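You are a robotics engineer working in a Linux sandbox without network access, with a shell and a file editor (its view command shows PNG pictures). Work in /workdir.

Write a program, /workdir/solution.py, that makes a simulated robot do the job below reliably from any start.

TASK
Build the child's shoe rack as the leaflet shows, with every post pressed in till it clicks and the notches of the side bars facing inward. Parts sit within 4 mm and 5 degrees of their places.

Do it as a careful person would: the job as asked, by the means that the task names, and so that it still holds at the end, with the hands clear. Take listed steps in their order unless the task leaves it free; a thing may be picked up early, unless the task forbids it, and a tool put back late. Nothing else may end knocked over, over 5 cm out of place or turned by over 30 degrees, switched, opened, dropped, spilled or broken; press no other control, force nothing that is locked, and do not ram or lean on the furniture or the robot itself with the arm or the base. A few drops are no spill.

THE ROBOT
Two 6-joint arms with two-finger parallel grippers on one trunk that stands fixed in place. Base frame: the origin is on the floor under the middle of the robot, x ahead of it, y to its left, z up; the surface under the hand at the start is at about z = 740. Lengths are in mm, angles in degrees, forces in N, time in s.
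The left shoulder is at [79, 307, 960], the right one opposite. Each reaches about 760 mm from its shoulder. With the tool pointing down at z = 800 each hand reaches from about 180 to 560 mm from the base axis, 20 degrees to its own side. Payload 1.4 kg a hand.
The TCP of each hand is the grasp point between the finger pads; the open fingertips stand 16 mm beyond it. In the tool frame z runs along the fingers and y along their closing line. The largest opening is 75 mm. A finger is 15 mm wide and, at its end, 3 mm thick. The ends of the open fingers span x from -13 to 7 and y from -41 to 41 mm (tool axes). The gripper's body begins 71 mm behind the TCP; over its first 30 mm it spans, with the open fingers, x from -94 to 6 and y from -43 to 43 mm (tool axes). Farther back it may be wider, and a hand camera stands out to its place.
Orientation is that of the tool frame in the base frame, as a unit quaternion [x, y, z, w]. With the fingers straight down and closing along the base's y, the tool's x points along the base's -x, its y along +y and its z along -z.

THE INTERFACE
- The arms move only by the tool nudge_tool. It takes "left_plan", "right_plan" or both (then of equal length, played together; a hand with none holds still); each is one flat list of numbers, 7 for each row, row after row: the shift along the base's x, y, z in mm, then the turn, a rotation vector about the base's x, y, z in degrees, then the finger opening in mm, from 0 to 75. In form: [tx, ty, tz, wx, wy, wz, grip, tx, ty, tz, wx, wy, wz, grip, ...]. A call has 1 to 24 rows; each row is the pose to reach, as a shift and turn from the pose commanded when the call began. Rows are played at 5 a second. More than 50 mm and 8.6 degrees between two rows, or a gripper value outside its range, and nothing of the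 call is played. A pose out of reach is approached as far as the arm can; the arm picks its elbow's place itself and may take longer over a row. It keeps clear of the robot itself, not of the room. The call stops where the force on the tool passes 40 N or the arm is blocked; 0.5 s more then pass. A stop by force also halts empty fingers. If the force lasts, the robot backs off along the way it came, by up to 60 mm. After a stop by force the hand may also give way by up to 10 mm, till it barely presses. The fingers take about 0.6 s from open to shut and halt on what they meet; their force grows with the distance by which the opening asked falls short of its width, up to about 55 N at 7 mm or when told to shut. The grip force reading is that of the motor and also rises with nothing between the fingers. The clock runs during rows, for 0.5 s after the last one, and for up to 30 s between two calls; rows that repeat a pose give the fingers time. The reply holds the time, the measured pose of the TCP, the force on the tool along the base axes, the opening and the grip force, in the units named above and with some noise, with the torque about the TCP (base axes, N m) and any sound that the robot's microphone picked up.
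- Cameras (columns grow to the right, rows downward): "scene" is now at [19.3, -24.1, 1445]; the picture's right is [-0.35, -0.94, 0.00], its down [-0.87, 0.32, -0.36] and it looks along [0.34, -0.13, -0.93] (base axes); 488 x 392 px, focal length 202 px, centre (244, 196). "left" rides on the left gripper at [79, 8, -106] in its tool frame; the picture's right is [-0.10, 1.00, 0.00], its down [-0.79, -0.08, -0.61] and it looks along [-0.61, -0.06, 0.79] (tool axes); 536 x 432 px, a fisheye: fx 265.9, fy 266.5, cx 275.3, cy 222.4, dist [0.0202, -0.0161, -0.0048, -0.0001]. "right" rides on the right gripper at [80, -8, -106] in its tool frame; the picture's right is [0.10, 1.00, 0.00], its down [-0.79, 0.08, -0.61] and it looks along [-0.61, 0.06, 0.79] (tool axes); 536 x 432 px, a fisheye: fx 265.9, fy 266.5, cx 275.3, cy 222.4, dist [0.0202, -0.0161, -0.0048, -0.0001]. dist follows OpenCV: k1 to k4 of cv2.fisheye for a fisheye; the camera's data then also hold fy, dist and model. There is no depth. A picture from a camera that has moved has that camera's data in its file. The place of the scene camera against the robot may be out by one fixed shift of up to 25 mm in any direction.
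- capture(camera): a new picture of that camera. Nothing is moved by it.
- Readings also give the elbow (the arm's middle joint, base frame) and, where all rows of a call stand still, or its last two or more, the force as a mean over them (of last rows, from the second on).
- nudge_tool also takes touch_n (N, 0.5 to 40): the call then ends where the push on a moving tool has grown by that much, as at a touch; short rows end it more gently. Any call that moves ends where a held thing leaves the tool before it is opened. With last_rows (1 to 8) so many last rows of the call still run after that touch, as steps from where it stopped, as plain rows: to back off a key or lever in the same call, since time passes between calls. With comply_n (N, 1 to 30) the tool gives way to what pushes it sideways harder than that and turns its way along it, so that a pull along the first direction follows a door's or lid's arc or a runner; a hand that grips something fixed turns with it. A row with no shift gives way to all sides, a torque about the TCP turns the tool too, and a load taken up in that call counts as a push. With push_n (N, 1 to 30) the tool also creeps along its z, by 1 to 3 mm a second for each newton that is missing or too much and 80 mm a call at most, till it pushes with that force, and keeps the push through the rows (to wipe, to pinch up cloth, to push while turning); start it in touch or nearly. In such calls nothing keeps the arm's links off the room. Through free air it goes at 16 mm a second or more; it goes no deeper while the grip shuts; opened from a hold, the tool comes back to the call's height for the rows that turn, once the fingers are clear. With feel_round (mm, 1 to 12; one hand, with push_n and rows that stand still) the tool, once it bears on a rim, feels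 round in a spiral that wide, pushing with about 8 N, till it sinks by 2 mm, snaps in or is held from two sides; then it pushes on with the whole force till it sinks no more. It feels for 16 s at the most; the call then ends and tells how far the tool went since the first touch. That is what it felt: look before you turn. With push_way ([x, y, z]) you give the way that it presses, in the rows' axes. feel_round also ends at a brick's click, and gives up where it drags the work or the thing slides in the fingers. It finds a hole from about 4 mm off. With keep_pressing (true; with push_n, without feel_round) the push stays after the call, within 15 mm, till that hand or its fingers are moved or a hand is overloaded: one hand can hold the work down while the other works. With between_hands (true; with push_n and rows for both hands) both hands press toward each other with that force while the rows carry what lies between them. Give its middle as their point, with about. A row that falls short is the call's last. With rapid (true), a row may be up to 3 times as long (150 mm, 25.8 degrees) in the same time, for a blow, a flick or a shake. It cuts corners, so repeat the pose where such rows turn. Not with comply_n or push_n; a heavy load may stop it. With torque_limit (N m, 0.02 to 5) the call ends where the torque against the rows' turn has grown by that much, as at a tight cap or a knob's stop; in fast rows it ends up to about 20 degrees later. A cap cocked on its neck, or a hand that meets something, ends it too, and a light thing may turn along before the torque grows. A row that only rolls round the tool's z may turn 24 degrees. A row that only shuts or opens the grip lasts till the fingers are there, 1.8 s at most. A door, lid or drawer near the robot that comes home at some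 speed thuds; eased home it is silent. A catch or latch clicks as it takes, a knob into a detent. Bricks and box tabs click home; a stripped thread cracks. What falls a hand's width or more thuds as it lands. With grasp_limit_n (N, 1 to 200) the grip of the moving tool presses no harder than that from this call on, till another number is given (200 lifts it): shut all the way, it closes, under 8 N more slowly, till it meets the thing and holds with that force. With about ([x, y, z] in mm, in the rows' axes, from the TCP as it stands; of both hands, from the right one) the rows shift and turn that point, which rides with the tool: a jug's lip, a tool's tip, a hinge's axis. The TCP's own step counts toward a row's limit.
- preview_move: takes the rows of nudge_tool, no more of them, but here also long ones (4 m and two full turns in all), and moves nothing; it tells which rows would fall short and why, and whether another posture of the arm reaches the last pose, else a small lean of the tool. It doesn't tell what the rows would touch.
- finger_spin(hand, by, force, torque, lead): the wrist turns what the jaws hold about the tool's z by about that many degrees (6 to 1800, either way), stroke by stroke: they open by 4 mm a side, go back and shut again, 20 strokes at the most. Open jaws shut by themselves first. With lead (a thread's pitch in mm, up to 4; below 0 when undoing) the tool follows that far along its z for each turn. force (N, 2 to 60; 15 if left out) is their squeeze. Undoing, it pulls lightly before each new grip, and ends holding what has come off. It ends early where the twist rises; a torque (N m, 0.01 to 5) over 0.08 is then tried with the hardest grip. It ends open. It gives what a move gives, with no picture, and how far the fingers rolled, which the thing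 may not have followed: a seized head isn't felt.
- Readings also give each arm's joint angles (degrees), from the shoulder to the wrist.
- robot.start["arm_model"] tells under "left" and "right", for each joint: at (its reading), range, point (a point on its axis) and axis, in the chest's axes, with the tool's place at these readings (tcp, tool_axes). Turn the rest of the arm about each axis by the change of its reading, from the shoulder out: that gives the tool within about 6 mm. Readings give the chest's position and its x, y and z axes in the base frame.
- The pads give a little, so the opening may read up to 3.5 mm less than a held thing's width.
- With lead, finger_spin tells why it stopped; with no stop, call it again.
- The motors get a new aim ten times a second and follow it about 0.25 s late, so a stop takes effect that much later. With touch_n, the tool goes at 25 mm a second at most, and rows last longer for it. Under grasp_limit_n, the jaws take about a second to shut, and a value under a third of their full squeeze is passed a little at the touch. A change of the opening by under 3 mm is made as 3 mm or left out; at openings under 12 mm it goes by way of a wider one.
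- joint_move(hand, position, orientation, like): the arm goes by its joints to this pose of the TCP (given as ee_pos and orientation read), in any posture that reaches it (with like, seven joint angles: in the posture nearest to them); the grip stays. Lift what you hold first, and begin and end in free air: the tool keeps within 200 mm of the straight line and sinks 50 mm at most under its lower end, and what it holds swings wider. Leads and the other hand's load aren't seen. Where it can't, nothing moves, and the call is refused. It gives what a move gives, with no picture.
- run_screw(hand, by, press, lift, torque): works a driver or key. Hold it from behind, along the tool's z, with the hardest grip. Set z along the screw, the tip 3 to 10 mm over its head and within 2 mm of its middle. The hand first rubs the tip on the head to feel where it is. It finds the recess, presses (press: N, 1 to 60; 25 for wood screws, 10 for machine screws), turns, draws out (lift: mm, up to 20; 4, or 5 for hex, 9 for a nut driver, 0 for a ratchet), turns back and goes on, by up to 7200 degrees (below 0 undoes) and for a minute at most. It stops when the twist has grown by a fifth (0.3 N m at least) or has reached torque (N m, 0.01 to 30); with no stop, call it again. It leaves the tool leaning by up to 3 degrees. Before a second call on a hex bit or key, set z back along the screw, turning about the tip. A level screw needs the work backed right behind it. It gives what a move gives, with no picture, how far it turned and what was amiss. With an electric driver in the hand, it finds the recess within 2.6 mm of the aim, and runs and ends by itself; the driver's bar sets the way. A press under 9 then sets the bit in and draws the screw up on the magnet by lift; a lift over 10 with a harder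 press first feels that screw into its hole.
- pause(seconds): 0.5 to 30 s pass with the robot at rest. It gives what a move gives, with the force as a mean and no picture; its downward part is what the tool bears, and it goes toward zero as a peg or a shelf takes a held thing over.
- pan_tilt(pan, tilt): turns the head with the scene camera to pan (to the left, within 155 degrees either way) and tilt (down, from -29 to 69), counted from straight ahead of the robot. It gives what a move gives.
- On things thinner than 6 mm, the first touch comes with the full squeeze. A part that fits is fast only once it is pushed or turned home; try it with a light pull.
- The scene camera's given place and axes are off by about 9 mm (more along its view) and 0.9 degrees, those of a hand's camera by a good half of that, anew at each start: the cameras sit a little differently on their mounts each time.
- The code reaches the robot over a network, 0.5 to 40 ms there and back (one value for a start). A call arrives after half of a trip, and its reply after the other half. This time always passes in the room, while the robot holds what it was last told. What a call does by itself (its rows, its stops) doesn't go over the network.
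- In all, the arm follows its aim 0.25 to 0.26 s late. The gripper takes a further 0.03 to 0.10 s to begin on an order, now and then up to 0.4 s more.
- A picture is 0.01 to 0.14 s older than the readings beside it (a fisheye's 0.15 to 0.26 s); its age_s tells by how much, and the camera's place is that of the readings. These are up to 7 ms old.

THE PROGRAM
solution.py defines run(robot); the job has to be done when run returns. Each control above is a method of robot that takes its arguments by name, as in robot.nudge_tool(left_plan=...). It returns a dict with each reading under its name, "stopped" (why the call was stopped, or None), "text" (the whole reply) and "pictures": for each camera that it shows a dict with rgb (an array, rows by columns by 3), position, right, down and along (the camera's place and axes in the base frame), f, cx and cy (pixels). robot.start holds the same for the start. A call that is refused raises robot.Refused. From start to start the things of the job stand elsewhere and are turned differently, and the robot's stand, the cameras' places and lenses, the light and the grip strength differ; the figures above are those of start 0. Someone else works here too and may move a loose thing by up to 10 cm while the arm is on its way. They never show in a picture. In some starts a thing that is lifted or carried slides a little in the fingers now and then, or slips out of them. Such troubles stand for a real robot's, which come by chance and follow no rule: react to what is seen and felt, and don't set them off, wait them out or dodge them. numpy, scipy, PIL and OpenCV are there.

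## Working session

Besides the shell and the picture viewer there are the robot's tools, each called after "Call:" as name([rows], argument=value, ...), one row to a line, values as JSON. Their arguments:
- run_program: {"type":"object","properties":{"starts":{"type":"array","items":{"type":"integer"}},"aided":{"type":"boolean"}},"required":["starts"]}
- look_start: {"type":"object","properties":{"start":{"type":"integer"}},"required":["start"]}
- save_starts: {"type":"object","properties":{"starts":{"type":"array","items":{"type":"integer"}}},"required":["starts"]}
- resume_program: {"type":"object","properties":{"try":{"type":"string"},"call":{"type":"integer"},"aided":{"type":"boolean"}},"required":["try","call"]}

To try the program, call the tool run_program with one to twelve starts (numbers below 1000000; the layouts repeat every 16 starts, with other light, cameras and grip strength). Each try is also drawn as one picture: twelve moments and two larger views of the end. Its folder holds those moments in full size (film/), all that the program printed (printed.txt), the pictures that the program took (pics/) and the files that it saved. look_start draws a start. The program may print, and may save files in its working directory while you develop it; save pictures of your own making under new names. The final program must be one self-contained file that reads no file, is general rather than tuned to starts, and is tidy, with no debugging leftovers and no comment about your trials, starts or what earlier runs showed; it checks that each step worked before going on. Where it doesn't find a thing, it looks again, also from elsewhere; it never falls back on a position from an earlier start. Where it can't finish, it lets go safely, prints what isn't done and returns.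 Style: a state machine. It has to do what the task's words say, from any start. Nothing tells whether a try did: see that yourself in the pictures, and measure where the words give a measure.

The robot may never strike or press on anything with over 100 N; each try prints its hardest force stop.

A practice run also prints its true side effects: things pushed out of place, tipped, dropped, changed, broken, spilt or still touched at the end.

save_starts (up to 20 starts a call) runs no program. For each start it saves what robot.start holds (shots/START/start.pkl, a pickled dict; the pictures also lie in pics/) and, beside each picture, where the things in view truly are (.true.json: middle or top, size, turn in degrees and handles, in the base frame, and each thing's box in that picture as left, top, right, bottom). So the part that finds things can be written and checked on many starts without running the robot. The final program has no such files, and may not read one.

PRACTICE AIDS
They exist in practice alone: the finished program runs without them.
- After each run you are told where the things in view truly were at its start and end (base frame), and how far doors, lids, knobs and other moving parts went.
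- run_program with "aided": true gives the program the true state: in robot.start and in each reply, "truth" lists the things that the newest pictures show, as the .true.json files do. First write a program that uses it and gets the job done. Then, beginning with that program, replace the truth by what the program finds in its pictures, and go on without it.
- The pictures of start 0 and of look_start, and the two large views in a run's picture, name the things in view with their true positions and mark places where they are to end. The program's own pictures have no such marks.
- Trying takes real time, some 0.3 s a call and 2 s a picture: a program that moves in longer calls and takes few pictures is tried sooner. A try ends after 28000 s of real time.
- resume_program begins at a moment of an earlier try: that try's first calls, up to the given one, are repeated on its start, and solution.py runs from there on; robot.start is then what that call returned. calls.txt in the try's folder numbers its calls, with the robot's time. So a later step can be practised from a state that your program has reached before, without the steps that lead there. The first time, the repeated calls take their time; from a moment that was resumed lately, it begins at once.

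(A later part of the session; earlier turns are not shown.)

```bash
cd /workdir; cat src/h_job.py
```

```text
# ---------------------------------------------------------------- the job

FORCES, BAR_FORCES = (16, 20, 24, 28), (10,)
RAIL_ENTRY = at(6.5 - RAIL.length / 2, 0, 3) @ turn("y", -3) @ at(RAIL.length / 2)


class Seat:
    """Where a part belongs on the shelf, and how deep it goes in. A post is fast only once it has clicked."""

    def __init__(self, name, kind, T, depth):
        self.name, self.kind, self.pose, self.depth = name, kind, T, depth
        self.part, self.clicks, self.presses, self.relays, self.troubles = None, 0, 0, 0, 0

    def empty(self):
        self.part, self.clicks, self.presses = None, 0, 0

    def done(self):
        return self.part is not None and (self.clicks > 0 or self.kind is not POST)


def leaflet():
    """The steps of the leaflet, each a list of seats. The shelf's x points to the robot's left, its y toward the robot."""
    steps = []
    for storey, (level, bar) in enumerate((("lower", MIDDLE_BAR), ("upper", TOP_BAR))):
        up = at(0, 0, storey * STOREY)
        sides, rows = (("left", 1), ("right", -1)), (("far", -1), ("middle", 0), ("near", 1))
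        steps.append([Seat(f"{level} {row} {side} post", POST, up @ at(x * SOCKET_X, y * SOCKET_Y, POST_MIDDLE), 18)
                      for row, y in rows if y for side, x in sides])
        steps.append([Seat(f"{side} {bar.name}", bar, up @ at(x * SOCKET_X, 0, BAR_FOOT) @ turn("z", 90 + 90 * x), 18)
                      for side, x in sides])
        steps.append([Seat(f"{level} {row} rail", RAIL, up @ at(0, y * NOTCH_PITCH, RAIL_MIDDLE) @ turn("y", 90), 15)
                      for row, y in rows])
    return steps


def feet(kind, T):
    """The lower end of an upright part, or both ends of a level one."""
    ends = apply(T, kind.ends)
    return ends[ends[:, 2] < ends[:, 2].min() + 50]


class Job:
    """The state machine. Each state is a method that returns the name of the next, or raises Trouble."""

    PATIENCE = 10
    PARKS = {"left": tool([300, 470, 1020], 35, 10), "right": tool([300, -470, 1020], -35, 10)}

    def __init__(self, robot):
        self.robot, self.belief, self.arms = robot, Belief(robot.start), {}
        self.room, self.sight = Room(self.belief), Sight(self.belief)
        self.planner = Planner(self.belief, self.room, self.sight, robot.start)
        for hand in HANDS:
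            self.arms[hand] = Arm(robot, hand, self.belief, self.arms)
        self.steps = leaflet()
        self.seat, self.move, self.later_seat, self.stowed = self.steps[0][0], None, None, []
        self.zones, self.reviews, self.searches, self.inspections = {}, [], 0, 0
        self.last_seen = np.array([400.0, 300.0])

    def run(self, state="survey"):
        while state:
            try:
                state = getattr(self, state)()
            except Trouble as trouble:
                print(f"{self.seat.name}, {state}: {trouble}")
                if state in ("pick", "hand_over", "set_down", "fit"):
                    self.planner.shun(self.move, 6 if isinstance(trouble, NoWay) else 1)
                if state in ("fit", "secure", "press") and not isinstance(trouble, NoWay):
                    self.belief.shelf.misses = max(self.belief.shelf.misses, 1)
                self.seat.troubles += 1
                state = "finish" if self.seat.troubles > self.PATIENCE else "recover"

    # Getting about.

    def claim(self, hand, T, force=0):
        """The room that an arm needs at T; to press, it has to aim far below."""
        kin = self.belief.kin[hand]
        q = kin.inverse(T)
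        bend = self.arms[hand].bend(q, T[:3, 3], -force * UP)
        return self.room.body(hand, q + np.outer([0, 0.35, 0.7, 1.05], bend), 40, self.belief.held(hand)).reshape(-1, 4)

    def reach(self, hand, T, opening=None, way=None, claim=None):
        """Takes a hand to T, exactly if the way in is given. The other hand makes room, also for what is claimed."""
        belief, arm, other = self.belief, self.arms[hand], OTHER[hand]
        q = arm.kin.inverse(T)
        if arm.kin.margin(q) < 1:
            raise NoWay("a pose is out of reach")
        width = max(arm.width, opening or 0)
        may_park = not belief.held(other) and norm(between(belief.tool(other), self.PARKS[other])[:3]) > 60
        needed = np.vstack([self.claim(hand, T)] + ([] if claim is None else [claim]))
        crowded = may_park and ball_gaps(needed, self.room.body(other, belief.angles(other), WIDE)) < 20
        vias = None if crowded else self.room.route(hand, q, width)
        if vias is None and may_park and T is not self.PARKS[hand]:
            self.reach(other, self.PARKS[other])
        if vias is None:
            vias = self.room.route(hand, q, width)
        if vias is None:
            raise NoWay(f"the {hand} arm finds no free way")
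        if opening:
            arm.opening = opening
        if way is None:
            arm.travel([*vias, q])
        else:
            arm.settle(T, way, vias)
        self.check_load(hand)

    def write_off(self, part):
        """The part is not where it was believed to be: it will have to be looked for."""
        self.last_seen = self.belief.where(part)[:2, 3]
        for seat in itertools.chain(*self.steps):
            if seat.part is part:
                seat.empty()
        self.belief.lose(part)

    def check_load(self, hand):
        part = self.belief.held(hand)
        if part and self.arms[hand].width < part.kind.width - 7:
            self.write_off(part)
            raise Trouble(f"the {part.kind.name} has slipped out of the fingers")

    def let_go(self, move, way):
        arm = self.arms[move.hand]
        arm.grip(move.opening)
        arm.withdraw(-way, HOVER)

    # Looking.

    def look(self, hand):
        """Takes a picture, corrects the belief by it, and looks in it for whatever is missing or has been moved."""
        belief = self.belief
        self.arms[hand].wait()
        view = self.sight.view(hand, self.robot.capture(camera=hand)["pictures"][hand])
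        self.sight.follow_all(view, belief.known())
        for thing in belief.known():
            if thing.misses == 1 and thing.base is None and thing.kind not in STORES:
                self.unsettle(thing, 2.5)
                self.sight.follow(view, thing)
        self.sight.discover(view, (self.room.window - 480, self.room.window + 10))
        for thing in belief.known():
            if thing.misses >= 3 and thing.kind.width and not (thing.built or thing.hand):
                self.write_off(thing)
        if self.room.low is not None:
            self.room.take_stock()
        return view

    def look_at(self, hand, points, distance, **wishes):
        T = self.planner.lookout(hand, points, distance, **wishes)
        if T is None:
            return None
        try:
            self.reach(hand, T, WIDE)
        except NoWay:
            return None
        return self.look(hand)

    def look_over(self, hand, zone):
        """Looks at a patch of the table, each time from another side."""
        points = np.array([[min(zone[0] + x, self.room.window), zone[1] + y, TABLE + 20]
                           for x in (-110, 0, 110) for y in (-110, 0, 110)])
        view = self.look_at(hand, points, 330, unlike=self.zones[zone])
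        self.zones[zone].append(self.belief.camera(hand)[:3, 3])
        return view

    def unsettle(self, thing, size=1.0):
        """Allows for a thing having slid: between the jaws if it is held, else on what it stands on."""
        if thing.hand:
            frame, doubt = self.belief.tool(thing.hand), spread([3, 0.2, 3], [0.3, 3, 0.3])
            doubt += carried(spread([0, 0, 4], 0), np.eye(4), frame)
        else:
            frame, doubt = at(*thing.pose[:3, 3]), spread([2, 2, 0.02], [0.01, 0.01, 150 / thing.kind.length])
        self.belief.loosen(thing, frame, doubt * size ** 2)

    def misfit(self, part, place):
        """From each foot of a part to where it belongs."""
        gaps = feet(part.kind, place)[None] - feet(part.kind, self.belief.where(part))[:, None]
        return gaps[np.arange(len(gaps)), norm(gaps).argmin(1)]

    def unsure(self, part, axes=slice(0, 2)):
        """How well the feet of a part are known against the shelf, in mm: sideways unless other axes are named."""
        T = self.belief.where(part)
        doubt = self.belief.doubt(part, self.belief.thing_moves(self.belief.shelf))
        return max(np.sqrt(np.diag(carried(doubt, T, at(*foot)))[axes].sum()) for foot in feet(part.kind, T))

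    def watch(self, hand, part, place, **wishes):
        """The hand looks at the feet of a part from the side, along the jaws if it is held; at a rail, at its nearer end."""
        T = self.belief.where(part)
        points = feet(part.kind, T)
        across = self.belief.tool(part.hand)[:3, 1] if part.hand else np.cross(UP, T[:3, :3] @ part.kind.axis)
        if part.kind is RAIL:
            end = points[norm(points - self.belief.kin[hand].points[0]).argmin()]
            points = np.array([end, end + 0.3 * (place[:3, 3] - end)])
            across = 3 * unit(self.belief.shelf.pose[:3, 1] + UP + 0.3 * unit(place[:3, 3] - end))
        points = np.vstack([points + rise * UP for rise in (-25, 0, 15)])
        return self.look_at(hand, points, 210, across=across, part=part, **wishes)

    # Taking hold.

    def take_hold(self, move):
        """Comes up to a part, looks whether it still is where it was, and grips it."""
        belief, arm, part = self.belief, self.arms[move.hand], move.part
        way = way_in(move.action, move.tool)
        T = moved_with(part.kind, move.place, belief.where(part), move.tool)
        self.reach(move.hand, shifted(T, -HOVER * way), move.opening, way, self.claim(move.hand, T, FORCES[-1] * (move.action == "press")))
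        if not part.base:
            self.unsettle(part)
        seen = part.seen
        self.look(move.hand)
        if part.pose is not None and part.seen == seen and (part.misses or not part.built):
            self.reach(move.hand, shifted(T, -(HOVER + 35) * way), way=way)
            self.look(move.hand)
        if part.pose is None or part.misses:
            if part.pose is not None and not part.hand and not self.belief.shelf.misses:
                self.write_off(part)
            raise Trouble(f"the {part.kind.name} is not where it was")
        before, T = T, moved_with(part.kind, move.place, belief.where(part), move.tool)
        if norm(between(before, T) * [1, 1, 1, 60, 60, 60]) > 22:
            raise Trouble(f"the {part.kind.name} has been moved")
        for _ in range(3):
            arm.settle(T, way)
            if norm(between(belief.tool(move.hand), T)[:3]) < 2.5:
                break
        arm.grip(0)
        if arm.width < part.kind.width - 7:
            self.let_go(move, way)
            if part.built:
                self.write_off(part)
            raise Trouble(f"the fingers missed the {part.kind.name}")

    def lay_in_jaws(self, part):
        """The jaws have squared the part up, unless their opening shows that it sits askew."""
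        across = np.abs(part.pose[1, :3])
        width = part.kind.width if part.kind.round or across[0] > across[2] else 25.3
        if self.arms[part.hand].width < width - 0.3:
            self.belief.clamp(part)
        else:
            self.belief.loosen(part, self.belief.tool(part.hand), spread(2.5, 4))
            self.look(part.hand)

    def push_home(self, hand):
        """Presses a post ever harder till it clicks; a bar only needs a light push."""
        arm, seat = self.arms[hand], self.seat
        q, seat.presses = arm.q, seat.presses + 1
        try:
            for force in FORCES if seat.kind is POST else BAR_FORCES:
                if not arm.clicks:
                    arm.press(q, self.belief.tool(hand)[:3, 3], force)
        except Trouble as trouble:
            print(f"{seat.name}: {trouble}")
        seat.clicks += arm.take_clicks()
        arm.relax(q)
        self.unsettle(self.belief.shelf, 0.7)

    def future_of(self, kind):
        """The seats for a kind of bar; and which seats will be filled, and which loose kinds used up, by its turn."""
        step = next(i for i, step in enumerate(self.steps) if step[0].kind is kind)
        filled = [seat for seat in itertools.chain(*self.steps[:step]) if not seat.part]
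        return self.steps[step], (filled, (POST, MIDDLE_BAR) if kind is TOP_BAR else ())

    def loose(self, *kinds):
        return [t for t in self.belief.of(*kinds) if t.pose is not None and not t.built]

    def rescue(self):
        """A seat and a move that takes up its bar ahead of its turn, or None.

        A bar is moved if the growing rack would put it out of reach, or if, once its posts are in,
        it would have to be set down and taken anew.
        """
        for kind in BARS:
            bars, (seats, future) = self.loose(kind), self.future_of(kind)
            due = future[0] == self.steps[self.steps.index(seats) - 1]
            with self.room.foreseen(*future):
                later = [self.planner.easiest(bar, "pick").cost for bar in bars if future[0]]
            urgent = [bar for bar, cost in zip(bars, later) if self.stowed.count(bar) < 3
                      and (due or cost > self.planner.easiest(bar, "pick").cost + 5)]
            with self.room.foreseen(*future):
                plans = self.planner.pick(bars, seats) if urgent else ()
            for seat, plan in plans:
                if plan.part in urgent and plan.cost > self.planner.CHEAP:
                    move = self.planner.stow(plan.part, seat, future)
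                    if move.cost < plan.cost + (1.5 if due else -3):
                        self.stowed.append(plan.part)
                        return seat, move
        return None

    # The states.

    def survey(self):
        """Finds the shelf from the head, then the other things and the arms' errors from the hands."""
        belief, room = self.belief, self.room
        for hand in HANDS:
            self.reach(hand, self.PARKS[hand], WIDE)
        for head in (None, (0, 58), (-15, 66), (15, 50)):
            if head:
                self.robot.pan_tilt(pan=head[0], tilt=head[1])
            overview = self.sight.view("scene", self.robot.capture(camera="scene")["pictures"]["scene"])
            self.sight.discover(overview, (150, 700))
            if belief.shelf.pose is not None:
                break
        else:
            raise Trouble("the shelf is not to be seen")
        room.window, room.leaflet_end = self.sight.back_of_table(overview) + [-15, 15]
        x, y = belief.shelf.pose[:2, 3]
        zones = [(x, y + 130), (x - 90, y + 330), (x + 100, y + 330), (x, y - 130), (x - 60, y - 330), (x + 60, y - 330),
                 (x, y + 500), (x - 130, y), (x + 130, y)]
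        self.zones = {zone: [] for zone in zones}
        for hand, tour in (("left", zones[:3]), ("right", zones[3:6])):
            views = [view for view in (self.look_over(hand, zone) for zone in tour) if view]
            if not views or not self.sight.find_fingers(hand, views):
                raise Trouble(f"the {hand} camera doesn't make out its fingers")
        for zone in zones[6:] + zones:
            if len(belief.known()) < len(KIT) and self.searches < 6:
                self.searches += 1
                self.look_over("left" if zone[1] >= y else "right", zone)
        if any(store.pose is None for store in belief.of(*STORES)):
            raise Trouble("the post block or the rail holder is not to be seen")
        room.window, room.leaflet_end = self.sight.back_of_table(overview) + [-8, 8]
        room.take_stock()
        return "choose"

    def choose(self):
        """Picks the next seat in the leaflet's order, and the part and hand for it."""
        if self.room.low is None:
            return "survey"
        if self.belief.shelf.misses:
            return "review"
        if any(self.belief.held(hand) for hand in HANDS):
            return "carry"
        seats = next((left for left in ([s for s in step if not s.done()] for step in self.steps) if left), None)
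        if not seats:
            return "inspect"
        self.seat = next((seat for seat in seats if seat.part), seats[0])
        self.planner.whim = min(self.seat.troubles, 3) * 0.7
        if self.seat.part:
            return "press"
        self.later_seat, self.move = self.rescue() or (None, None)
        if self.move:
            return "pick"
        parts = self.loose(self.seat.kind)
        if not parts:
            return "search"
        surcharges = self.planner.standing_aside(parts, self.loose(MIDDLE_BAR)) if self.seat.kind is POST else None
        self.seat, self.move = self.planner.pick(parts, seats if self.seat.kind in BARS else seats[:1], surcharges)[0]
        if np.isinf(self.move.cost):
            if any(t.pose is None for t in self.belief.of(self.seat.kind)):
                return "search"
            raise Trouble(f"no hand can bring a {self.seat.kind.name} there")
        return "pick"

    def review(self):
        """Looks at the shelf from above, where it may have been pushed."""
        shelf = self.belief.shelf
        free = [hand for hand in HANDS if not self.belief.held(hand)]
        hand = free[len(self.reviews) % len(free)]
        self.unsettle(shelf, 2)
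        points = apply(shelf.pose, [(1.2 * x, 1.5 * y, 20) for x, y in SOCKETS + [(0, 0)]])
        self.look_at(hand, points, 350, unlike=self.reviews[-4:])
        self.reviews.append(self.belief.camera(hand)[:3, 3])
        if shelf.misses:
            raise Trouble("the shelf is not where it was")
        return "choose"

    def search(self):
        """Looks over the table for a missing part, first near where one was last seen."""
        self.searches += 1
        if self.searches % 4 == 0:
            self.seat.troubles += 1
        if self.seat.troubles > self.PATIENCE:
            raise Trouble(f"no {self.seat.kind.name} is to be found")
        zone = min(self.zones, key=lambda z: norm(z - self.last_seen) + 130 * len(self.zones[z]))
        self.look_over("left" if zone[1] + 30 * (-1) ** self.searches > 0 else "right", zone)
        return "choose"

    def pick(self):
        move = self.move
        self.take_hold(move)
        store = move.part.base
        self.belief.hand_to(move.part, move.hand)
        if store:
            self.unsettle(store, 0.6)
        self.arms[move.hand].withdraw(UP, HOVER)
        self.check_load(move.hand)
        self.lay_in_jaws(move.part)
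        return "carry"

    def carry(self):
        part = next(self.belief.held(hand) for hand in HANDS if self.belief.held(hand))
        if part.kind is self.seat.kind:
            self.move = self.planner.carry(part, self.seat)
        else:
            self.move = self.planner.stow(part, self.later_seat, self.future_of(part.kind)[1])
        if np.isinf(self.move.cost):
            self.lay_aside(part)
            raise Trouble(f"the {part.kind.name} is held so that it can't be fitted")
        self.seat.relays += self.move.action != "fit"
        if self.seat.relays > 6:
            self.seat.relays -= 3
            raise Trouble(f"the {part.kind.name} is passed on again and again")
        return self.move.action

    def hand_over(self):
        move, part = self.move, self.move.part
        self.reach(move.hand, move.tool)
        self.unsettle(part)
        self.look(move.hand)
        self.take_hold(move.partner)
        self.belief.hand_to(part, move.partner.hand)
        self.let_go(move, way_in("meet", move.tool))
        self.check_load(move.partner.hand)
        self.lay_in_jaws(part)
        return "carry"

    def set_down(self):
        """Stands a bar on the table, to take it anew with another grasp or hand."""
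        belief, move, part = self.belief, self.move, self.move.part
        self.reach(move.hand, shifted(move.tool, HOVER * UP), way=-UP, claim=self.claim(move.hand, move.tool))
        self.unsettle(part)
        self.look(move.hand)
        T = shifted(move.place @ inv(part.pose), -UP)
        if self.room.clearance(move.hand, belief.kin[move.hand].inverse(T), move.opening) < -4:
            raise Trouble("the bar has slid in the fingers")
        self.arms[move.hand].settle(T, -UP)
        belief.put(part, move.place, spread([2, 2, 0.2], [0.2, 0.2, 2]), belief.shelf)
        part.base = None
        self.let_go(move, way_in("pick", move.tool))
        return "choose"

    def fit(self):
        """Lines the held part up over its seat by both cameras, and lowers it in.

        A rail goes in with one end first, slides on till that end touches the back of its notch, and is then levelled.
        """
        belief, move, seat, part = self.belief, self.move, self.seat, self.move.part
        arm, watcher, eyes = self.arms[move.hand], OTHER[move.hand], []
        entry = seat.pose @ turn("y", -90) @ RAIL_ENTRY @ turn("y", 90) if part.kind is RAIL else seat.pose

        def goal(place, shift):
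            return moved_with(part.kind, move.tool @ part.pose, belief.shelf.pose @ at(*shift) @ place, move.tool)

        claim = self.claim(move.hand, goal(seat.pose, 0 * UP), {POST: FORCES[-1], RAIL: 4}.get(part.kind, BAR_FORCES[-1]))
        self.reach(move.hand, goal(entry, [0, 40 * (part.kind is RAIL), seat.depth + 28]), way=-UP, claim=claim)
        self.unsettle(part)
        self.unsettle(belief.shelf, 0.5)
        self.look(move.hand)
        for _ in range(3):
            seen = part.seen
            self.watch(watcher, part, belief.shelf.pose @ seat.pose, unlike=eyes, avoid=claim)
            eyes.append(belief.camera(watcher)[:3, 3])
            if part.seen > seen and self.unsure(part) < (2.5 if part.kind is RAIL else 1.3) and self.unsure(part, [2]) < 3:
                break
        if self.unsure(part) > (4 if part.kind is RAIL else 2.5) or belief.shelf.misses:
            raise Trouble(f"the {part.kind.name} and its seat are not seen well enough")
        T = goal(seat.pose, 0 * UP)
        if norm(between(move.tool, T)[:3]) > 25 or np.isinf(self.planner.rate(move.hand, T[None], move.opening, "fit", part)[0]):
            raise Trouble(f"the {part.kind.name} or the shelf has moved")
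        gap = seat.depth + 5 + min(2 * self.unsure(part, [2]), 10)
        self.hover(arm, goal(entry, gap * UP), belief.shelf.pose @ entry)
        self.unsettle(part, 0.3)
        self.look(watcher)
        self.hover(arm, goal(entry, gap * UP), belief.shelf.pose @ entry, 1.0)
        arm.take_clicks()
        arm.glide(goal(entry, -0.5 * UP), -UP, gap, 4.5)
        if part.kind is RAIL:
            arm.shove(goal(entry, [-14, 0, 0]))
            arm.shove(goal(seat.pose, [-5, 0, -2]))
        if not arm.clicks and not self.is_in(part, part.kind in BARS):
            raise Trouble(f"the {part.kind.name} doesn't go in")
        return "secure"

    def hover(self, arm, T, place, good=0.0):
        """Settles over a seat till the held part is lined up with it."""
        for _ in range(4):
            part = self.belief.held(arm.hand)
            if norm(self.misfit(part, place)[:, :2]).max() < good * (2 if part.kind is RAIL else 1):
                break
            arm.settle(T, -UP)
            self.check_load(arm.hand)
            good = max(good, 1.0) + 0.15

    def is_in(self, part, by_sight):
        """Whether the held part has sunk into its seat; it may have tipped or missed, which only a picture tells."""
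        belief = self.belief
        if by_sight:
            belief.jolt(part.hand)
            self.unsettle(part, 0.6)
            self.unsettle(belief.shelf, 0.5)
            self.look(OTHER[part.hand])
            belief.jolt(part.hand)
        misfit = self.misfit(part, belief.shelf.pose @ self.seat.pose)
        return norm(misfit).max() < 7.5 and not belief.shelf.misses if by_sight else abs(misfit[:, 2].mean()) < 7

    def secure(self):
        """The part is in its seat: it is pressed home, and the hand lets go."""
        belief, move, seat, part = self.belief, self.move, self.seat, self.move.part
        if part.kind is not RAIL:
            self.push_home(move.hand)
        if part.kind is POST and not seat.clicks and not self.is_in(part, True):
            seat.empty()
            raise Trouble("the post has missed its socket")
        belief.put(part, belief.shelf.pose @ seat.pose, SEATED, belief.shelf)
        seat.part, part.built, part.side = part, True, 9
        self.planner.shunned.clear()
        self.let_go(move, -UP)
        self.unsettle(belief.shelf, 1 if part.kind is RAIL else 0.5)
        if part.kind is not POST and not self.lies_in(seat):
            raise Trouble(f"the {part.kind.name} has not sunk into its place")
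        return "choose"

    def lies_in(self, seat):
        """Measures where a rail or bar lies; if that is not in its seat, it counts as a loose part again."""
        belief, part = self.belief, seat.part
        for rise, doubt in ((0, spread(2.5, 0.8)), (6, spread(6, 2.5))):
            belief.put(part, shifted(belief.shelf.pose @ seat.pose, rise * UP), doubt, belief.shelf)
            for hand in HANDS:
                self.look(hand)
            for hand in HANDS:
                if self.unsure(part, [2]) > 1.8 and part.misses < 2:
                    self.watch(hand, part, part.pose)
            if self.unsure(part, [2]) < 2.5:
                break
        else:
            self.write_off(part)
            return False
        place = belief.shelf.pose @ seat.pose
        if norm(self.misfit(part, place)).max() < 5.5:
            belief.put(part, place, spread([0.3, 0.8, 1.2], 0.2) if part.kind is RAIL else SEATED, belief.shelf)
            return True
        seat.empty()
        part.base, part.built = None, False
        return False

    def press(self):
        """Takes hold of a post that has not clicked yet, and presses it again."""
        seat = self.seat
        if seat.presses >= 3:
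            print(f"{seat.name}: pressed with the full force, but no click was heard")
            seat.clicks = 1
            return "choose"
        move = self.move = self.planner.easiest(seat.part, "press")
        if np.isinf(move.cost):
            raise Trouble("no hand can press it")
        self.take_hold(move)
        self.push_home(move.hand)
        self.let_go(move, -UP)
        return "choose"

    def inspect(self):
        """Looks the finished rack over from both sides."""
        belief = self.belief
        self.inspections += 1
        for hand, x in zip(HANDS, (SOCKET_X, -SOCKET_X)):
            points = [(k * x, y, RAIL_MIDDLE + z) for k in (1, 0.4) for y in (-NOTCH_PITCH, NOTCH_PITCH) for z in (0, STOREY)]
            self.look_at(hand, apply(belief.shelf.pose, points), 300, across=belief.shelf.pose[:3, 1])
        rails = [seat for step in self.steps for seat in step if seat.kind is RAIL]
        suspects = [seat for seat in rails if seat.part.misses and self.inspections < 3]
        return "finish" if all([self.lies_in(seat) for seat in suspects]) else "choose"

    def recover(self):
        """Frees the hands from wherever they are, so that the job can be planned anew."""
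        for hand, arm in self.arms.items():
            self.check_load(hand)
            part = self.belief.held(hand)
            if not part and arm.opening == 0:
                arm.grip(max(36, arm.width + 20))
            gap = self.room.clearance(hand, self.belief.angles(hand), arm.width, part)
            if gap < 10:
                near_other = gap < self.room.clearance(hand, self.belief.angles(hand), arm.width, part, alone=True)
                with contextlib.suppress(Trouble):
                    arm.withdraw(-self.belief.tool(hand)[:3, 2] if near_other else UP, 45)
        return "choose"

    def lay_aside(self, part):
        """Lowers a held part onto a free place on the table, and lets go."""
        hand, room = part.hand, self.room
        kin = self.belief.kin[hand]
        for x, y, azimuth, tilt in self.planner.random.uniform([*room.low, -90, 0], [*room.high, 90, 45], (400, 4)):
            T = tool([x, y, TABLE], azimuth, tilt)
            balls = np.vstack([moved_balls(T @ part.pose, part.kind.balls), moved_balls(T, hand_balls(40)[0])])
            T = shifted(T, (TABLE + 2 - np.min(balls[:, 2] - balls[:, 3])) * UP)
            q = kin.inverse(np.array([shifted(T, rise * UP) for rise in (0, 15, HOVER)]))
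            if kin.margin(q).min() > 8 and room.clearance(hand, q[1:], 40, part, alone=True).min() > 14:
                self.reach(hand, shifted(T, HOVER * UP), way=-UP, claim=self.claim(hand, T))
                self.arms[hand].settle(T, -UP)
                self.write_off(part)
                self.let_go(Move(0, "set_down", hand, part, None, T, 40), -UP)
                return

    def finish(self):
        """Puts down what is still held, takes the hands away and says what is not done."""
        for hand in HANDS:
            try:
                self.recover()
                if self.belief.held(hand):
                    self.lay_aside(self.belief.held(hand))
                self.reach(hand, self.PARKS[hand])
            except Trouble as trouble:
                print(f"the {hand} hand is not parked: {trouble}")
        missing = [seat.name for step in self.steps for seat in step if not seat.done()]
        print("Not done: " + ", ".join(missing) if missing else "The rack is built.")


def run(robot):
    Job(robot).run()
```

```bash
cd /workdir; cat src/a_geometry.py src/b_shapes.py
```

```text
"""Builds the child's shoe rack with two soft arms and their hand cameras.

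Lengths are in mm, forces in N and angles in radians unless a name or a call says degrees.
Poses are 4 x 4 matrices in the base frame; small changes of pose are twists (shift, turn).
"""
import collections
import contextlib
import functools
import itertools
import re

import cv2
import numpy as np
from scipy.ndimage import gaussian_filter1d, maximum_filter
from scipy.optimize import linear_sum_assignment
from scipy.sparse.csgraph import dijkstra
from scipy.spatial.transform import Rotation

HANDS = ("left", "right")
OTHER = {"left": "right", "right": "left"}
TABLE = 740.0
DEG = np.pi / 180
UP = np.array([0.0, 0.0, 1.0])


class Trouble(Exception):
    """A step did not work; the state machine decides what to try next."""


class NoWay(Trouble):
    """An arm can't get to a pose; nothing has been touched."""


# ---------------------------------------------------------------- geometry

def norm(v):
    return np.linalg.norm(v, axis=-1)


def unit(v):
    v = np.asarray(v, float)
    return v / (norm(v)[..., None] + 1e-12)


def hat(w):
    return np.array([[0, -w[2], w[1]], [w[2], 0, -w[0]], [-w[1], w[0], 0.0]])


def expm(w):
    angle = np.sqrt(w[0] ** 2 + w[1] ** 2 + w[2] ** 2)
    if angle < 1e-12:
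        return np.eye(3)
    K = hat(np.asarray(w) / angle)
    return np.eye(3) + np.sin(angle) * K + (1 - np.cos(angle)) * K @ K


def logm(R):
    return Rotation.from_matrix(R).as_rotvec()


def pose(R, p):
    T = np.eye(4)
    T[:3, :3], T[:3, 3] = R, p
    return T


def at(x, y=0.0, z=0.0):
    return pose(np.eye(3), [x, y, z])


def turn(axis, degrees):
    return pose(expm(degrees * DEG * np.eye(3)["xyz".index(axis)]), 0)


def twist(d):
    return pose(expm(d[3:]), d[:3])


def inv(T):
    R = T[:3, :3].T
    return pose(R, -R @ T[:3, 3])


def apply(T, P):
    return np.asarray(P, float) @ np.swapaxes(T[..., :3, :3], -1, -2) + (T[:3, 3] if T.ndim == 2 else T[..., None, :3, 3])


def shifted(T, d):
    T = T.copy()
    T[..., :3, 3] += d
    return T


def adjoint(T):
    """Takes a twist from the axes of T to those of the base."""
    A = np.zeros((6, 6))
    A[:3, :3] = A[3:, 3:] = T[:3, :3]
    A[:3, 3:] = hat(T[:3, 3]) @ T[:3, :3]
    return A


def between(A, B):
    """Shift and turn, in base axes, that lead from pose A to pose B."""
    return np.r_[B[:3, 3] - A[:3, 3], logm(B[:3, :3] @ A[:3, :3].T)]


def spread(shift, degrees):
    """Covariance of a twist from its standard deviations along and about the three axes."""
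    return np.diag(np.r_[np.broadcast_to(shift, 3), np.broadcast_to(degrees, 3) * DEG] ** 2)


def carried(covariance, frame, T):
    """The covariance of a twist in the axes of the frame, as that of pose T in its own axes."""
    A = adjoint(inv(T) @ frame)
    return A @ covariance @ A.T


def local(A, B):
    """The twist, in the axes of A, that leads to B."""
    return between(np.eye(4), inv(A) @ B)


def aligned(a, b):
    """The smallest turn that takes direction a to direction b."""
    axis = np.cross(a, b)
    return pose(expm(unit(axis) * np.arctan2(norm(axis), a @ b)), 0)


def tool(p, azimuth=0.0, tilt=0.0):
    """A hand at p that points down, tilted toward the azimuth (both in degrees)."""
    return at(*p) @ turn("z", azimuth) @ turn("y", 180 - tilt)


def heading(v):
    return np.arctan2(v[1], v[0]) / DEG


# ---------------------------------------------------------------- kinematics

JOINTS = [0, 1, 3, 4, 5, 6]


def turned(axis, angle, v):
    """Vectors v turned about a unit axis, for arrays of angles."""
    c, s = np.cos(angle)[..., None], np.sin(angle)[..., None]
    return v * c + np.cross(axis, v) * s + axis * (np.sum(axis * v, -1)[..., None] * (1 - c))


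def angle_about(axis, a, b):
    """The angle about the axis that takes a to b."""
    along = np.sum(a * axis, -1) * np.sum(b * axis, -1)
    return np.arctan2(np.sum(axis * np.cross(a, b), -1), np.sum(a * b, -1) - along)


class Kinematics:
    """One arm: a swivel, three parallel pitch joints and two crossing wrist joints."""

    def __init__(self, start, hand):
        model, chest = start["arm_model"][hand], np.array(start["chest position"])
        self.home = np.array(model["at"])[JOINTS] * DEG
        self.limits = np.array(model["range"])[JOINTS] * DEG
        self.points = np.array(model["point"])[JOINTS] + chest
        self.axes = unit(np.array(model["axis"])[JOINTS])
        axes = Rotation.from_matrix(np.array(model["tool_axes"]).T).as_matrix()
        self.tcp = pose(axes, model["tcp"] + chest)
        p, a = self.points, self.axes
        self.wrist = p[5] + a[5] * ((p[4] - p[5]) @ a[5])

    def frames(self, q):
        """How each link has moved from its home pose: (..., 6, 4, 4)."""
        q = np.asarray(q) - self.home
        out = np.zeros(q.shape + (4, 4))
        T = np.eye(4)
        for i in range(6):
            K = hat(self.axes[i])
            R = np.eye(3) + np.sin(q[..., i, None, None]) * K + (1 - np.cos(q[..., i, None, None])) * (K @ K)
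            E = np.zeros(R.shape[:-2] + (4, 4))
            E[..., :3, :3], E[..., :3, 3], E[..., 3, 3] = R, self.points[i] - R @ self.points[i], 1
            T = out[..., i, :, :] = T @ E
        return out

    def forward(self, q):
        return self.frames(q)[..., 5, :, :] @ self.tcp

    def joint_lines(self, q):
        F = self.frames(q)
        R = F[..., :3, :3]
        return (R @ self.points[..., None])[..., 0] + F[..., :3, 3], (R @ self.axes[..., None])[..., 0]

    def jacobian(self, q, point):
        """Motion of a point that rides with the tool, and the tool's turn, for each joint."""
        p, a = self.joint_lines(q)
        return np.swapaxes(np.concatenate([np.cross(a, np.asarray(point)[..., None, :] - p), a], -1), -1, -2)

    def weight_torque(self, q):
        """About what each joint bears of the arm's weight, in N m."""
        p, a = self.joint_lines(q)
        hand = p[5] + 0.35 * (self.forward(q)[:3, 3] - p[5])
        masses = [(1, (p[1] + p[2]) / 2, 1.2), (2, (p[2] + p[3]) / 2, 1.0), (3, p[4], 0.45), (4, p[5], 0.4),
                  (5, hand, 0.7)]
        return sum(np.sum(a * np.cross(c - p, -0.00981 * m * UP), 1) * (np.arange(6) <= link) for link, c, m in masses)

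    def inverse(self, T):
        """Joint angles for an array of tool poses; NaN where the arm is too short."""
        p, a = self.points, self.axes
        M = T @ inv(self.tcp)
        R = M[..., :3, :3]
        wrist = R @ self.wrist + M[..., :3, 3] - p[0]
        q1 = angle_about(a[0], self.wrist - p[0], wrist)
        wrist, roll = turned(a[0], -q1, wrist) + p[0], turned(a[0], -q1, R @ a[5])
        yaw = unit(np.cross(a[1], roll)) * np.sign(np.cross(a[1], a[5]) @ a[4])
        pitch = angle_about(a[1], a[4], yaw)
        q5 = angle_about(yaw, turned(a[1], pitch, a[5]), roll)
        q6 = angle_about(roll, yaw, turned(a[0], -q1, R @ a[4]))
        flat = np.eye(3) - np.outer(a[1], a[1])
        goal = (wrist - turned(a[1], pitch, self.wrist - p[3]) - p[1]) @ flat
        upper, fore = (p[2] - p[1]) @ flat, (p[3] - p[2]) @ flat
        cos = (np.sum(goal ** 2, -1) - upper @ upper - fore @ fore) / (2 * norm(upper) * norm(fore))
        bend = angle_about(a[1], upper, fore)
        q3 = np.sign(bend) * np.arccos(np.where(np.abs(cos) < 1, cos, np.nan)) - bend
        q2 = angle_about(a[1], upper + turned(a[1], q3, fore), goal)
        q = self.home + np.stack([q1, q2, q3, pitch - q2 - q3, q5, q6], -1)
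        middle = self.limits.mean(1)
        return (q - middle + np.pi) % (2 * np.pi) - np.pi + middle

    def margin(self, q, elbow=22):
        """Distance to the nearest end of a joint's range, in degrees; the elbow is to stay bent by the given angle."""
        limits = self.limits.copy()
        limits[2, 0] = elbow * DEG
        return np.nan_to_num(np.minimum(q - limits[:, 0], limits[:, 1] - q).min(-1) / DEG, nan=-90.0)
# ---------------------------------------------------------------- shapes

RING = np.array([[np.cos(a), np.sin(a), 0] for a in np.arange(24) * np.pi / 12])


def spaced(a, b, step):
    """Points spread evenly between a and b, the ends left out."""
    a, b = np.asarray(a, float), np.asarray(b, float)
    n = max(1, int(norm(b - a) / step))
    return a + (np.arange(n)[:, None] + 0.5) / n * (b - a)


def cast_balls(balls, eye, rays):
    """How far each ray goes till it meets each ball (x, y, z, r)."""
    offset = balls[:, :3] - eye
    along = rays @ offset.T
    square = along ** 2 - np.sum(offset ** 2, 1) + balls[:, 3] ** 2
    depth = np.sqrt(np.maximum(square, 0))
    return np.where((square > 0) & (along + depth > 0), along - depth, np.inf)


class Shape:
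    """Boxes (x0, x1, y0, y1, z0, z1), tubes (x, y, z0, z1, r), domes (x, y, z, r, height), dark holes (x, y, z, r)."""

    def __init__(self, boxes=(), tubes=(), domes=(), holes=(), step=5.0):
        self.boxes = np.array(boxes, float).reshape(-1, 3, 2)
        self.tubes = np.array(tubes, float).reshape(-1, 5)
        self.domes = np.array(domes, float).reshape(-1, 5)
        self.holes = np.array(holes, float).reshape(-1, 4)
        self.step = step
        lines = []
        for box, axis, i, j in itertools.product(self.boxes, range(3), range(2), range(2)):
            ends = box.T.copy()
            ends[:, axis - 1], ends[:, axis - 2] = box[axis - 1, i], box[axis - 2, j]
            lines.append((spaced(*ends, step), np.eye(3)[axis]))
        for x, y, z0, z1, r in self.tubes:
            lines += [(RING * r + [x, y, z], np.cross(UP, RING)) for z in (z0, z1)]
        self.lines = lines
        self.points = np.vstack([p for p, _ in lines] + [[[x, y, z + h]] for x, y, z, _, h in self.domes])
        self.low, self.high = self.points.min(0), self.points.max(0)
        self.ball = np.r_[self.low + self.high, norm(self.high - self.low)] / 2
        self.corners = np.array(list(itertools.product(*zip(self.low, self.high))))

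    def outline(self, eye, focal):
        """Points of the silhouette seen from the eye, with the direction that leads out of it."""
        lines = list(self.lines)
        for x, y, z0, z1, r in self.tubes:
            toward = np.r_[eye[:2] - [x, y], 0]
            spread = np.arccos(min(r / (norm(toward) + 1e-9), 1))
            for side in (-spread, spread):
                foot = r * unit(turned(UP, side, toward)) + [x, y, 0]
                lines.append((spaced(foot + z0 * UP, foot + z1 * UP, 3), UP))
        for x, y, z, r, height in self.domes:
            size = np.array([r, r, height])
            toward = (eye - [x, y, z]) / size
            ring = apply(aligned(UP, unit(toward)), RING)
            rim = toward / (toward @ toward) + np.sqrt(max(1 - 1 / (toward @ toward), 0)) * ring
            lines.append((rim * size + [x, y, z], np.cross(toward, ring) * size))
        points = np.vstack([p for p, _ in lines])
        rays = points - eye
        out = unit(np.cross(np.vstack([np.broadcast_to(d, p.shape) for p, d in lines]), rays))
        a, b = (self.cast(eye, unit(rays + k * out)) for k in (-0.05, 0.05))
        edge = (np.isinf(a) ^ np.isinf(b)) & (np.abs(np.minimum(a, b) - norm(rays)) < 5)
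        points, rays, out = points[edge], rays[edge], np.where(np.isinf(a)[:, None], -out, out)[edge]
        pixel = out * norm(rays)[:, None] / focal
        clear = np.isinf(self.cast(eye, unit(rays + 2.5 * pixel))) & np.isfinite(self.cast(eye, unit(rays - 2 * pixel)))
        return points[clear], out[clear]

    def cast(self, eye, rays):
        """How far each ray goes till it meets the shape; inf if it never does."""
        rays = np.where(np.abs(rays) < 1e-9, 1e-9, rays)
        ends = (self.boxes - eye[:, None]) / rays[:, None, :, None]
        enter, leave = np.minimum(ends[..., 0], ends[..., 1]).max(2), np.maximum(ends[..., 0], ends[..., 1]).min(2)
        hits = [np.where((enter < leave) & (enter > 0), enter, np.inf)]
        offset = eye[:2] - self.tubes[:, :2]
        a, b = np.sum(rays[:, :2] ** 2, 1)[:, None], rays[:, :2] @ offset.T
        root = np.sqrt(np.maximum(b * b - a * (np.sum(offset ** 2, 1) - self.tubes[:, 4] ** 2), 0))
        z0, z1 = ((self.tubes[:, i] - eye[2]) / rays[:, 2:] for i in (2, 3))
        enter, leave = np.maximum((-b - root) / a, np.minimum(z0, z1)), np.minimum((root - b) / a, np.maximum(z0, z1))
        hits.append(np.where((enter < leave) & (enter > 0), enter, np.inf))
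        for x, y, z, r, height in self.domes:
            squash = np.array([1, 1, r / height])
            ball = np.array([[x, y, z * squash[2], r]])
            hits.append(cast_balls(ball, eye * squash, unit(rays * squash)) / norm(rays * squash)[:, None])
        return np.hstack(hits).min(1)

    def shows_hole(self, eye, rays):
        found = np.zeros(len(rays), bool)
        for x, y, z, r in self.holes:
            found |= norm(eye[:2] + rays[:, :2] * (z - eye[2]) / (rays[:, 2:] + 1e-9) - [x, y]) < r
        return found

    def distance(self, points):
        beyond = np.abs(points[:, None] - self.boxes.mean(2)) - (self.boxes[..., 1] - self.boxes[..., 0]) / 2
        tubes = self.tubes.copy()
        tubes[:, 3] = self.high[2]
        around = np.stack([norm(points[:, None, :2] - tubes[:, :2]) - tubes[:, 4],
                           np.maximum(tubes[:, 2] - points[:, 2:], points[:, 2:] - tubes[:, 3])], -1)
        return np.hstack([norm(np.maximum(d, 0)) + np.minimum(d.max(2), 0) for d in (beyond, around)]).min(1)


class Rod(Shape):
    """A glossy rod along z, of which a band of the given half width stands out in a picture; its end faces don't."""

    def __init__(self, radius, length, band):
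        super().__init__(tubes=[(0, 0, -length / 2, length / 2, radius)])
        self.radius, self.half, self.band = radius, length / 2, band

    def outline(self, eye, focal):
        toward = unit(eye * [1, 1, 0])
        side = np.cross(UP, toward)
        axis = spaced((3 - self.half) * UP, (self.half - 3) * UP, self.half / 24)
        points, out = [axis + self.band * side, axis - self.band * side], [0 * axis + side, 0 * axis - side]
        for end in (-UP, UP):
            across = np.linspace(-0.6, 0.6, 6)[:, None] * self.band / self.radius
            facing = across * side + np.sqrt(1 - across ** 2) * toward
            points.append(self.radius * facing + self.half * end)
            square = unit(np.cross(np.cross(UP, facing), points[-1] - eye))
            out.append(square * np.sign(square @ end)[:, None])
        return np.vstack(points), np.vstack(out)


# ---------------------------------------------------------------- the parts, as the leaflet's kit has them

SOCKET_X, SOCKET_Y, NOTCH_PITCH = 155.8, 72.5, 40.5
SOCKETS = [(x, y) for x in (-SOCKET_X, SOCKET_X) for y in (-SOCKET_Y, SOCKET_Y)]
POST_MIDDLE, STOREY, BAR_FOOT, RAIL_MIDDLE = 67.0, 122.0, 108.0, 134.0
GROOVES = np.arange(-100, 101, 40)
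BEVEL = 1.3
LEAFLET_LEAN, LEAFLET_HEIGHT = 65.0, 260.0


class Kind:
    """A kind of thing: its shape and colour, its long axis, and the ways in which it can lie on the table.

    Its footprint is made of rectangles (x, y, half length, half breadth); its solid is a plainer shape to keep clear of.
    """

    def __init__(self, name, shape, colour, axis, rests, width=0.0, weight=0.0, footprint=None, solid=None):
        self.name, self.shape, self.colour, self.rests = name, shape, colour, rests
        self.width, self.weight = width, weight
        self.axis = np.eye(3)["xyz".index(axis)]
        self.round = isinstance(shape, Rod)
        size = shape.high - shape.low
        self.length, self.breadth = size @ self.axis, np.median(size)
        self.ends = shape.ball[:3] + np.outer([-0.5, 0.5], self.axis * (self.length - self.breadth))
        self.balls = np.array([np.r_[p, self.breadth / 2] for p in np.linspace(*self.ends, int(self.length / 16))])
        self.solid = solid or shape
        self.footprint = np.array(footprint or [(0, 0, self.length / 2, self.breadth / 2)])


def bar_shape(capped):
    """A side bar along y; its notches open upward and toward +x."""
    cuts = [-61] + [y + d for y in (-NOTCH_PITCH, 0, NOTCH_PITCH) for d in (-7.25, 7.25)] + [61]
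    boxes = [(-9.2, 9.2, -61, 61, 8.4, 19), (-9.2, -6, -61, 61, 19, 33.7)]
    boxes += [(-6, 9.2, y0, y1, 19, 33.7) for y0, y1 in zip(cuts[::2], cuts[1::2])]
    ends = (-SOCKET_Y, SOCKET_Y)
    if capped:
        return Shape(boxes, [(0, y, 0, 31.5, 12.5) for y in ends], [(0, y, 30, 12.9, 8.4) for y in ends], step=3)
    return Shape(boxes, [(0, y, 0, 40, 12.5) for y in ends], holes=[(0, y, 40, 11) for y in ends], step=3)


def shelf_shape():
    boxes = [(x - 9, x + 9, -62.5, 62.5, 4.5, 19.5) for x in (-SOCKET_X, SOCKET_X)]
    boxes += [(-150, 150, y - 11.5, y + 11.5, 11.5, 17.5) for y in np.arange(-1.5, 2) * 32.1]
    return Shape(boxes, [(x, y, 7, 26, 12.5) for x, y in SOCKETS], holes=[(x, y, 26, 11) for x, y in SOCKETS], step=7)


def holder_shape():
    boxes = [(x - 10, x + 10, -120, 120, 0, 12) for x in (-110, 110)] + [(-100, 100, -10, 10, 0, 4)]
    boxes += [(x - 10, x + 10, y - 2.5, y + 2.5, 12, 20) for x in (-110, 110) for y in np.r_[GROOVES - 9, GROOVES + 9]]
    return Shape(boxes, step=7)


def bar_rests(height):
    lying = [at(0, 0, 12.5) @ turn("z", -90) @ turn("y", roll) @ at(0, 0, -height / 2) for roll in (90, -90)]
    return [turn("z", -90)] + lying


SHELF = Kind("shelf", shelf_shape(), "teal", "x", [np.eye(4)])
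BLOCK = Kind("post block", Shape([(-46.3, 46.3, -100, 100, 0, 30)], step=6), "wood", "y", [turn("z", -90)])
HOLDER = Kind("rail holder", holder_shape(), "wood", "x", [np.eye(4)],
              footprint=[(-110, 0, 10, 120), (110, 0, 10, 120), (0, 0, 100, 10)],
              solid=Shape([(-120, -100, -120, 120, 0, 20), (100, 120, -120, 120, 0, 20), (-100, 100, -10, 10, 0, 4)]))
POST = Kind("post", Rod(8, 118, 7.3), "black", "z", [at(0, 0, 8) @ turn("y", 90)], 16, 0.25)
RAIL = Kind("rail", Rod(6, 320, 5.6), "silver", "z", [at(0, 0, 6) @ turn("y", 90)], 12, 0.6)
MIDDLE_BAR = Kind("middle bar", bar_shape(False), "teal", "y", bar_rests(40), 18.4, 0.4)
TOP_BAR = Kind("top bar", bar_shape(True), "orange", "y", bar_rests(38), 18.4, 0.4)
BARS = (MIDDLE_BAR, TOP_BAR)
KIT = [SHELF, BLOCK, HOLDER] + [POST] * 8 + [MIDDLE_BAR] * 2 + [TOP_BAR] * 2 + [RAIL] * 6
SEATED = spread(0.3, 0.3)
STORES = {BLOCK: (POST, [at(x, y, POST_MIDDLE) for x in (-25, 25) for y in (-75, -25, 25, 75)], spread([0.4, 0.4, 0.3], 0.6)),
          HOLDER: (RAIL, [at(0, y, 18) @ turn("y", 90) for y in GROOVES], spread([0.2, 0.5, 0.5], 0.1))}


# ---------------------------------------------------------------- the robot's own shape

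MOUNTS = {"left": pose(expm(np.radians([-28.44, -31.35, 91.78])), [78.85, 7.82, -105.57]),
          "right": pose(expm(np.radians([-30.6, -27.74, 81.11])), [79.26, -7.82, -106.42])}
FINGER = np.array([  # z, thickness, bevel of the inner face, x of the back edge
    [-71, 10, 3, -50], [-45, 22, 2.9, -50], [-42, 20.24, 2.78, -47.77], [-32, 16.14, 2.15, -40.6],
    [-20, 11.09, 1.43, -32.88], [-9, 6.84, 0.8, -26.06], [-2, 5.71, 0.31, -21.54], [6, 4.24, 0.05, -15.89],
    [13, 3.13, 0.11, -9.23], [16, 2.79, 0, -6.4]])
FINGER_FRONT = 5.7
WIDE = 75.0


def finger_at(z):
    return [np.interp(z, FINGER[:, 0], FINGER[:, i]) for i in (1, 2, 3)]


def finger_edges():
    """The three edges of each wide open finger that its camera sees."""
    z = np.r_[15.5, 15, 14, np.arange(13, -42, -1.5)]
    thickness, bevel, back = finger_at(z)
    front = FINGER_FRONT + 0 * z
    return np.array([np.c_[x, side * (WIDE / 2 + y), z] for side in (-1, 1)
                     for x, y in ((front, thickness), (front, bevel), (back, 0 * z))])


@functools.lru_cache(maxsize=None)
def hand_balls(opening):
    """Balls (x, y, z, r) in tool axes that fill the hand, and the room that each is to be given."""
    balls = []
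    for side, z in itertools.product((-1, 1), (14.4, 7, -2, -11, -21, -33, -46, -61)):
        thickness, _, back = finger_at(z)
        r = thickness / 2 + 0.2
        balls += [(x, side * (opening + thickness) / 2, z, r, max(0, -z / 12))
                  for x in np.linspace(back + r, FINGER_FRONT - r, 3)]
    balls += [(x, y, -86, 17, 8) for x in (-79, -56, -32, -9) for y in (-28, 0, 28)]
    balls += [(-44, 0, z, 36, 12) for z in (-125, -160, -195)]
    balls += [(15, 0, -112, 12, 8), (40, 0, -120, 12, 8), (65, 0, -126, 12, 8), (86, 0, -115, 21, 8)]
    return np.array(balls)[:, :4], np.array(balls)[:, 4]


def moved_balls(T, balls):
    centres = apply(T, balls[:, :3])
    return np.concatenate([centres, np.broadcast_to(balls[:, 3:], centres.shape[:-1] + (1,))], -1)


def ball_gaps(a, b):
    """The least gap between two sets of balls."""
    squares = np.sum(a[..., None, :3] ** 2, -1) + np.sum(b[..., None, :, :3] ** 2, -1)
    squares = squares - 2 * a[..., :3] @ np.swapaxes(b[..., :3], -1, -2)
    return (np.sqrt(np.maximum(squares, 0)) - a[..., 3:] - b[..., None, :, 3]).min((-2, -1))


LINK_BALLS, UPPER_ARM = 14, 7


def arm_balls(kin, q, opening):
    """The balls of the hand and then, from the wrist to the foot, those of the links; with their room."""
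    points, axes = kin.joint_lines(q)
    shoulder, elbow, wrist, yaw = (points[..., i, :] for i in (1, 2, 3, 4))
    centres = [yaw, yaw - 35 * axes[..., 4, :]] + [wrist + k * (elbow - wrist) for k in (0, 0.2, 0.4, 0.6, 0.8)]
    centres += [elbow + k * (shoulder - elbow) for k in (0, 0.2, 0.4, 0.6, 0.8, 1)] + [shoulder - 40 * UP]
    radii = np.array([42, 38, 44, 40, 45, 50, 55, 55, 45, 42, 42, 42, 50, 50.0])
    links = np.concatenate([np.stack(centres, -2), np.broadcast_to(radii[:, None], q.shape[:-1] + (LINK_BALLS, 1))], -1)
    balls, room = hand_balls(round(opening))
    return np.concatenate([moved_balls(kin.forward(q), balls), links], -2), np.r_[room, [15] * LINK_BALLS]
```

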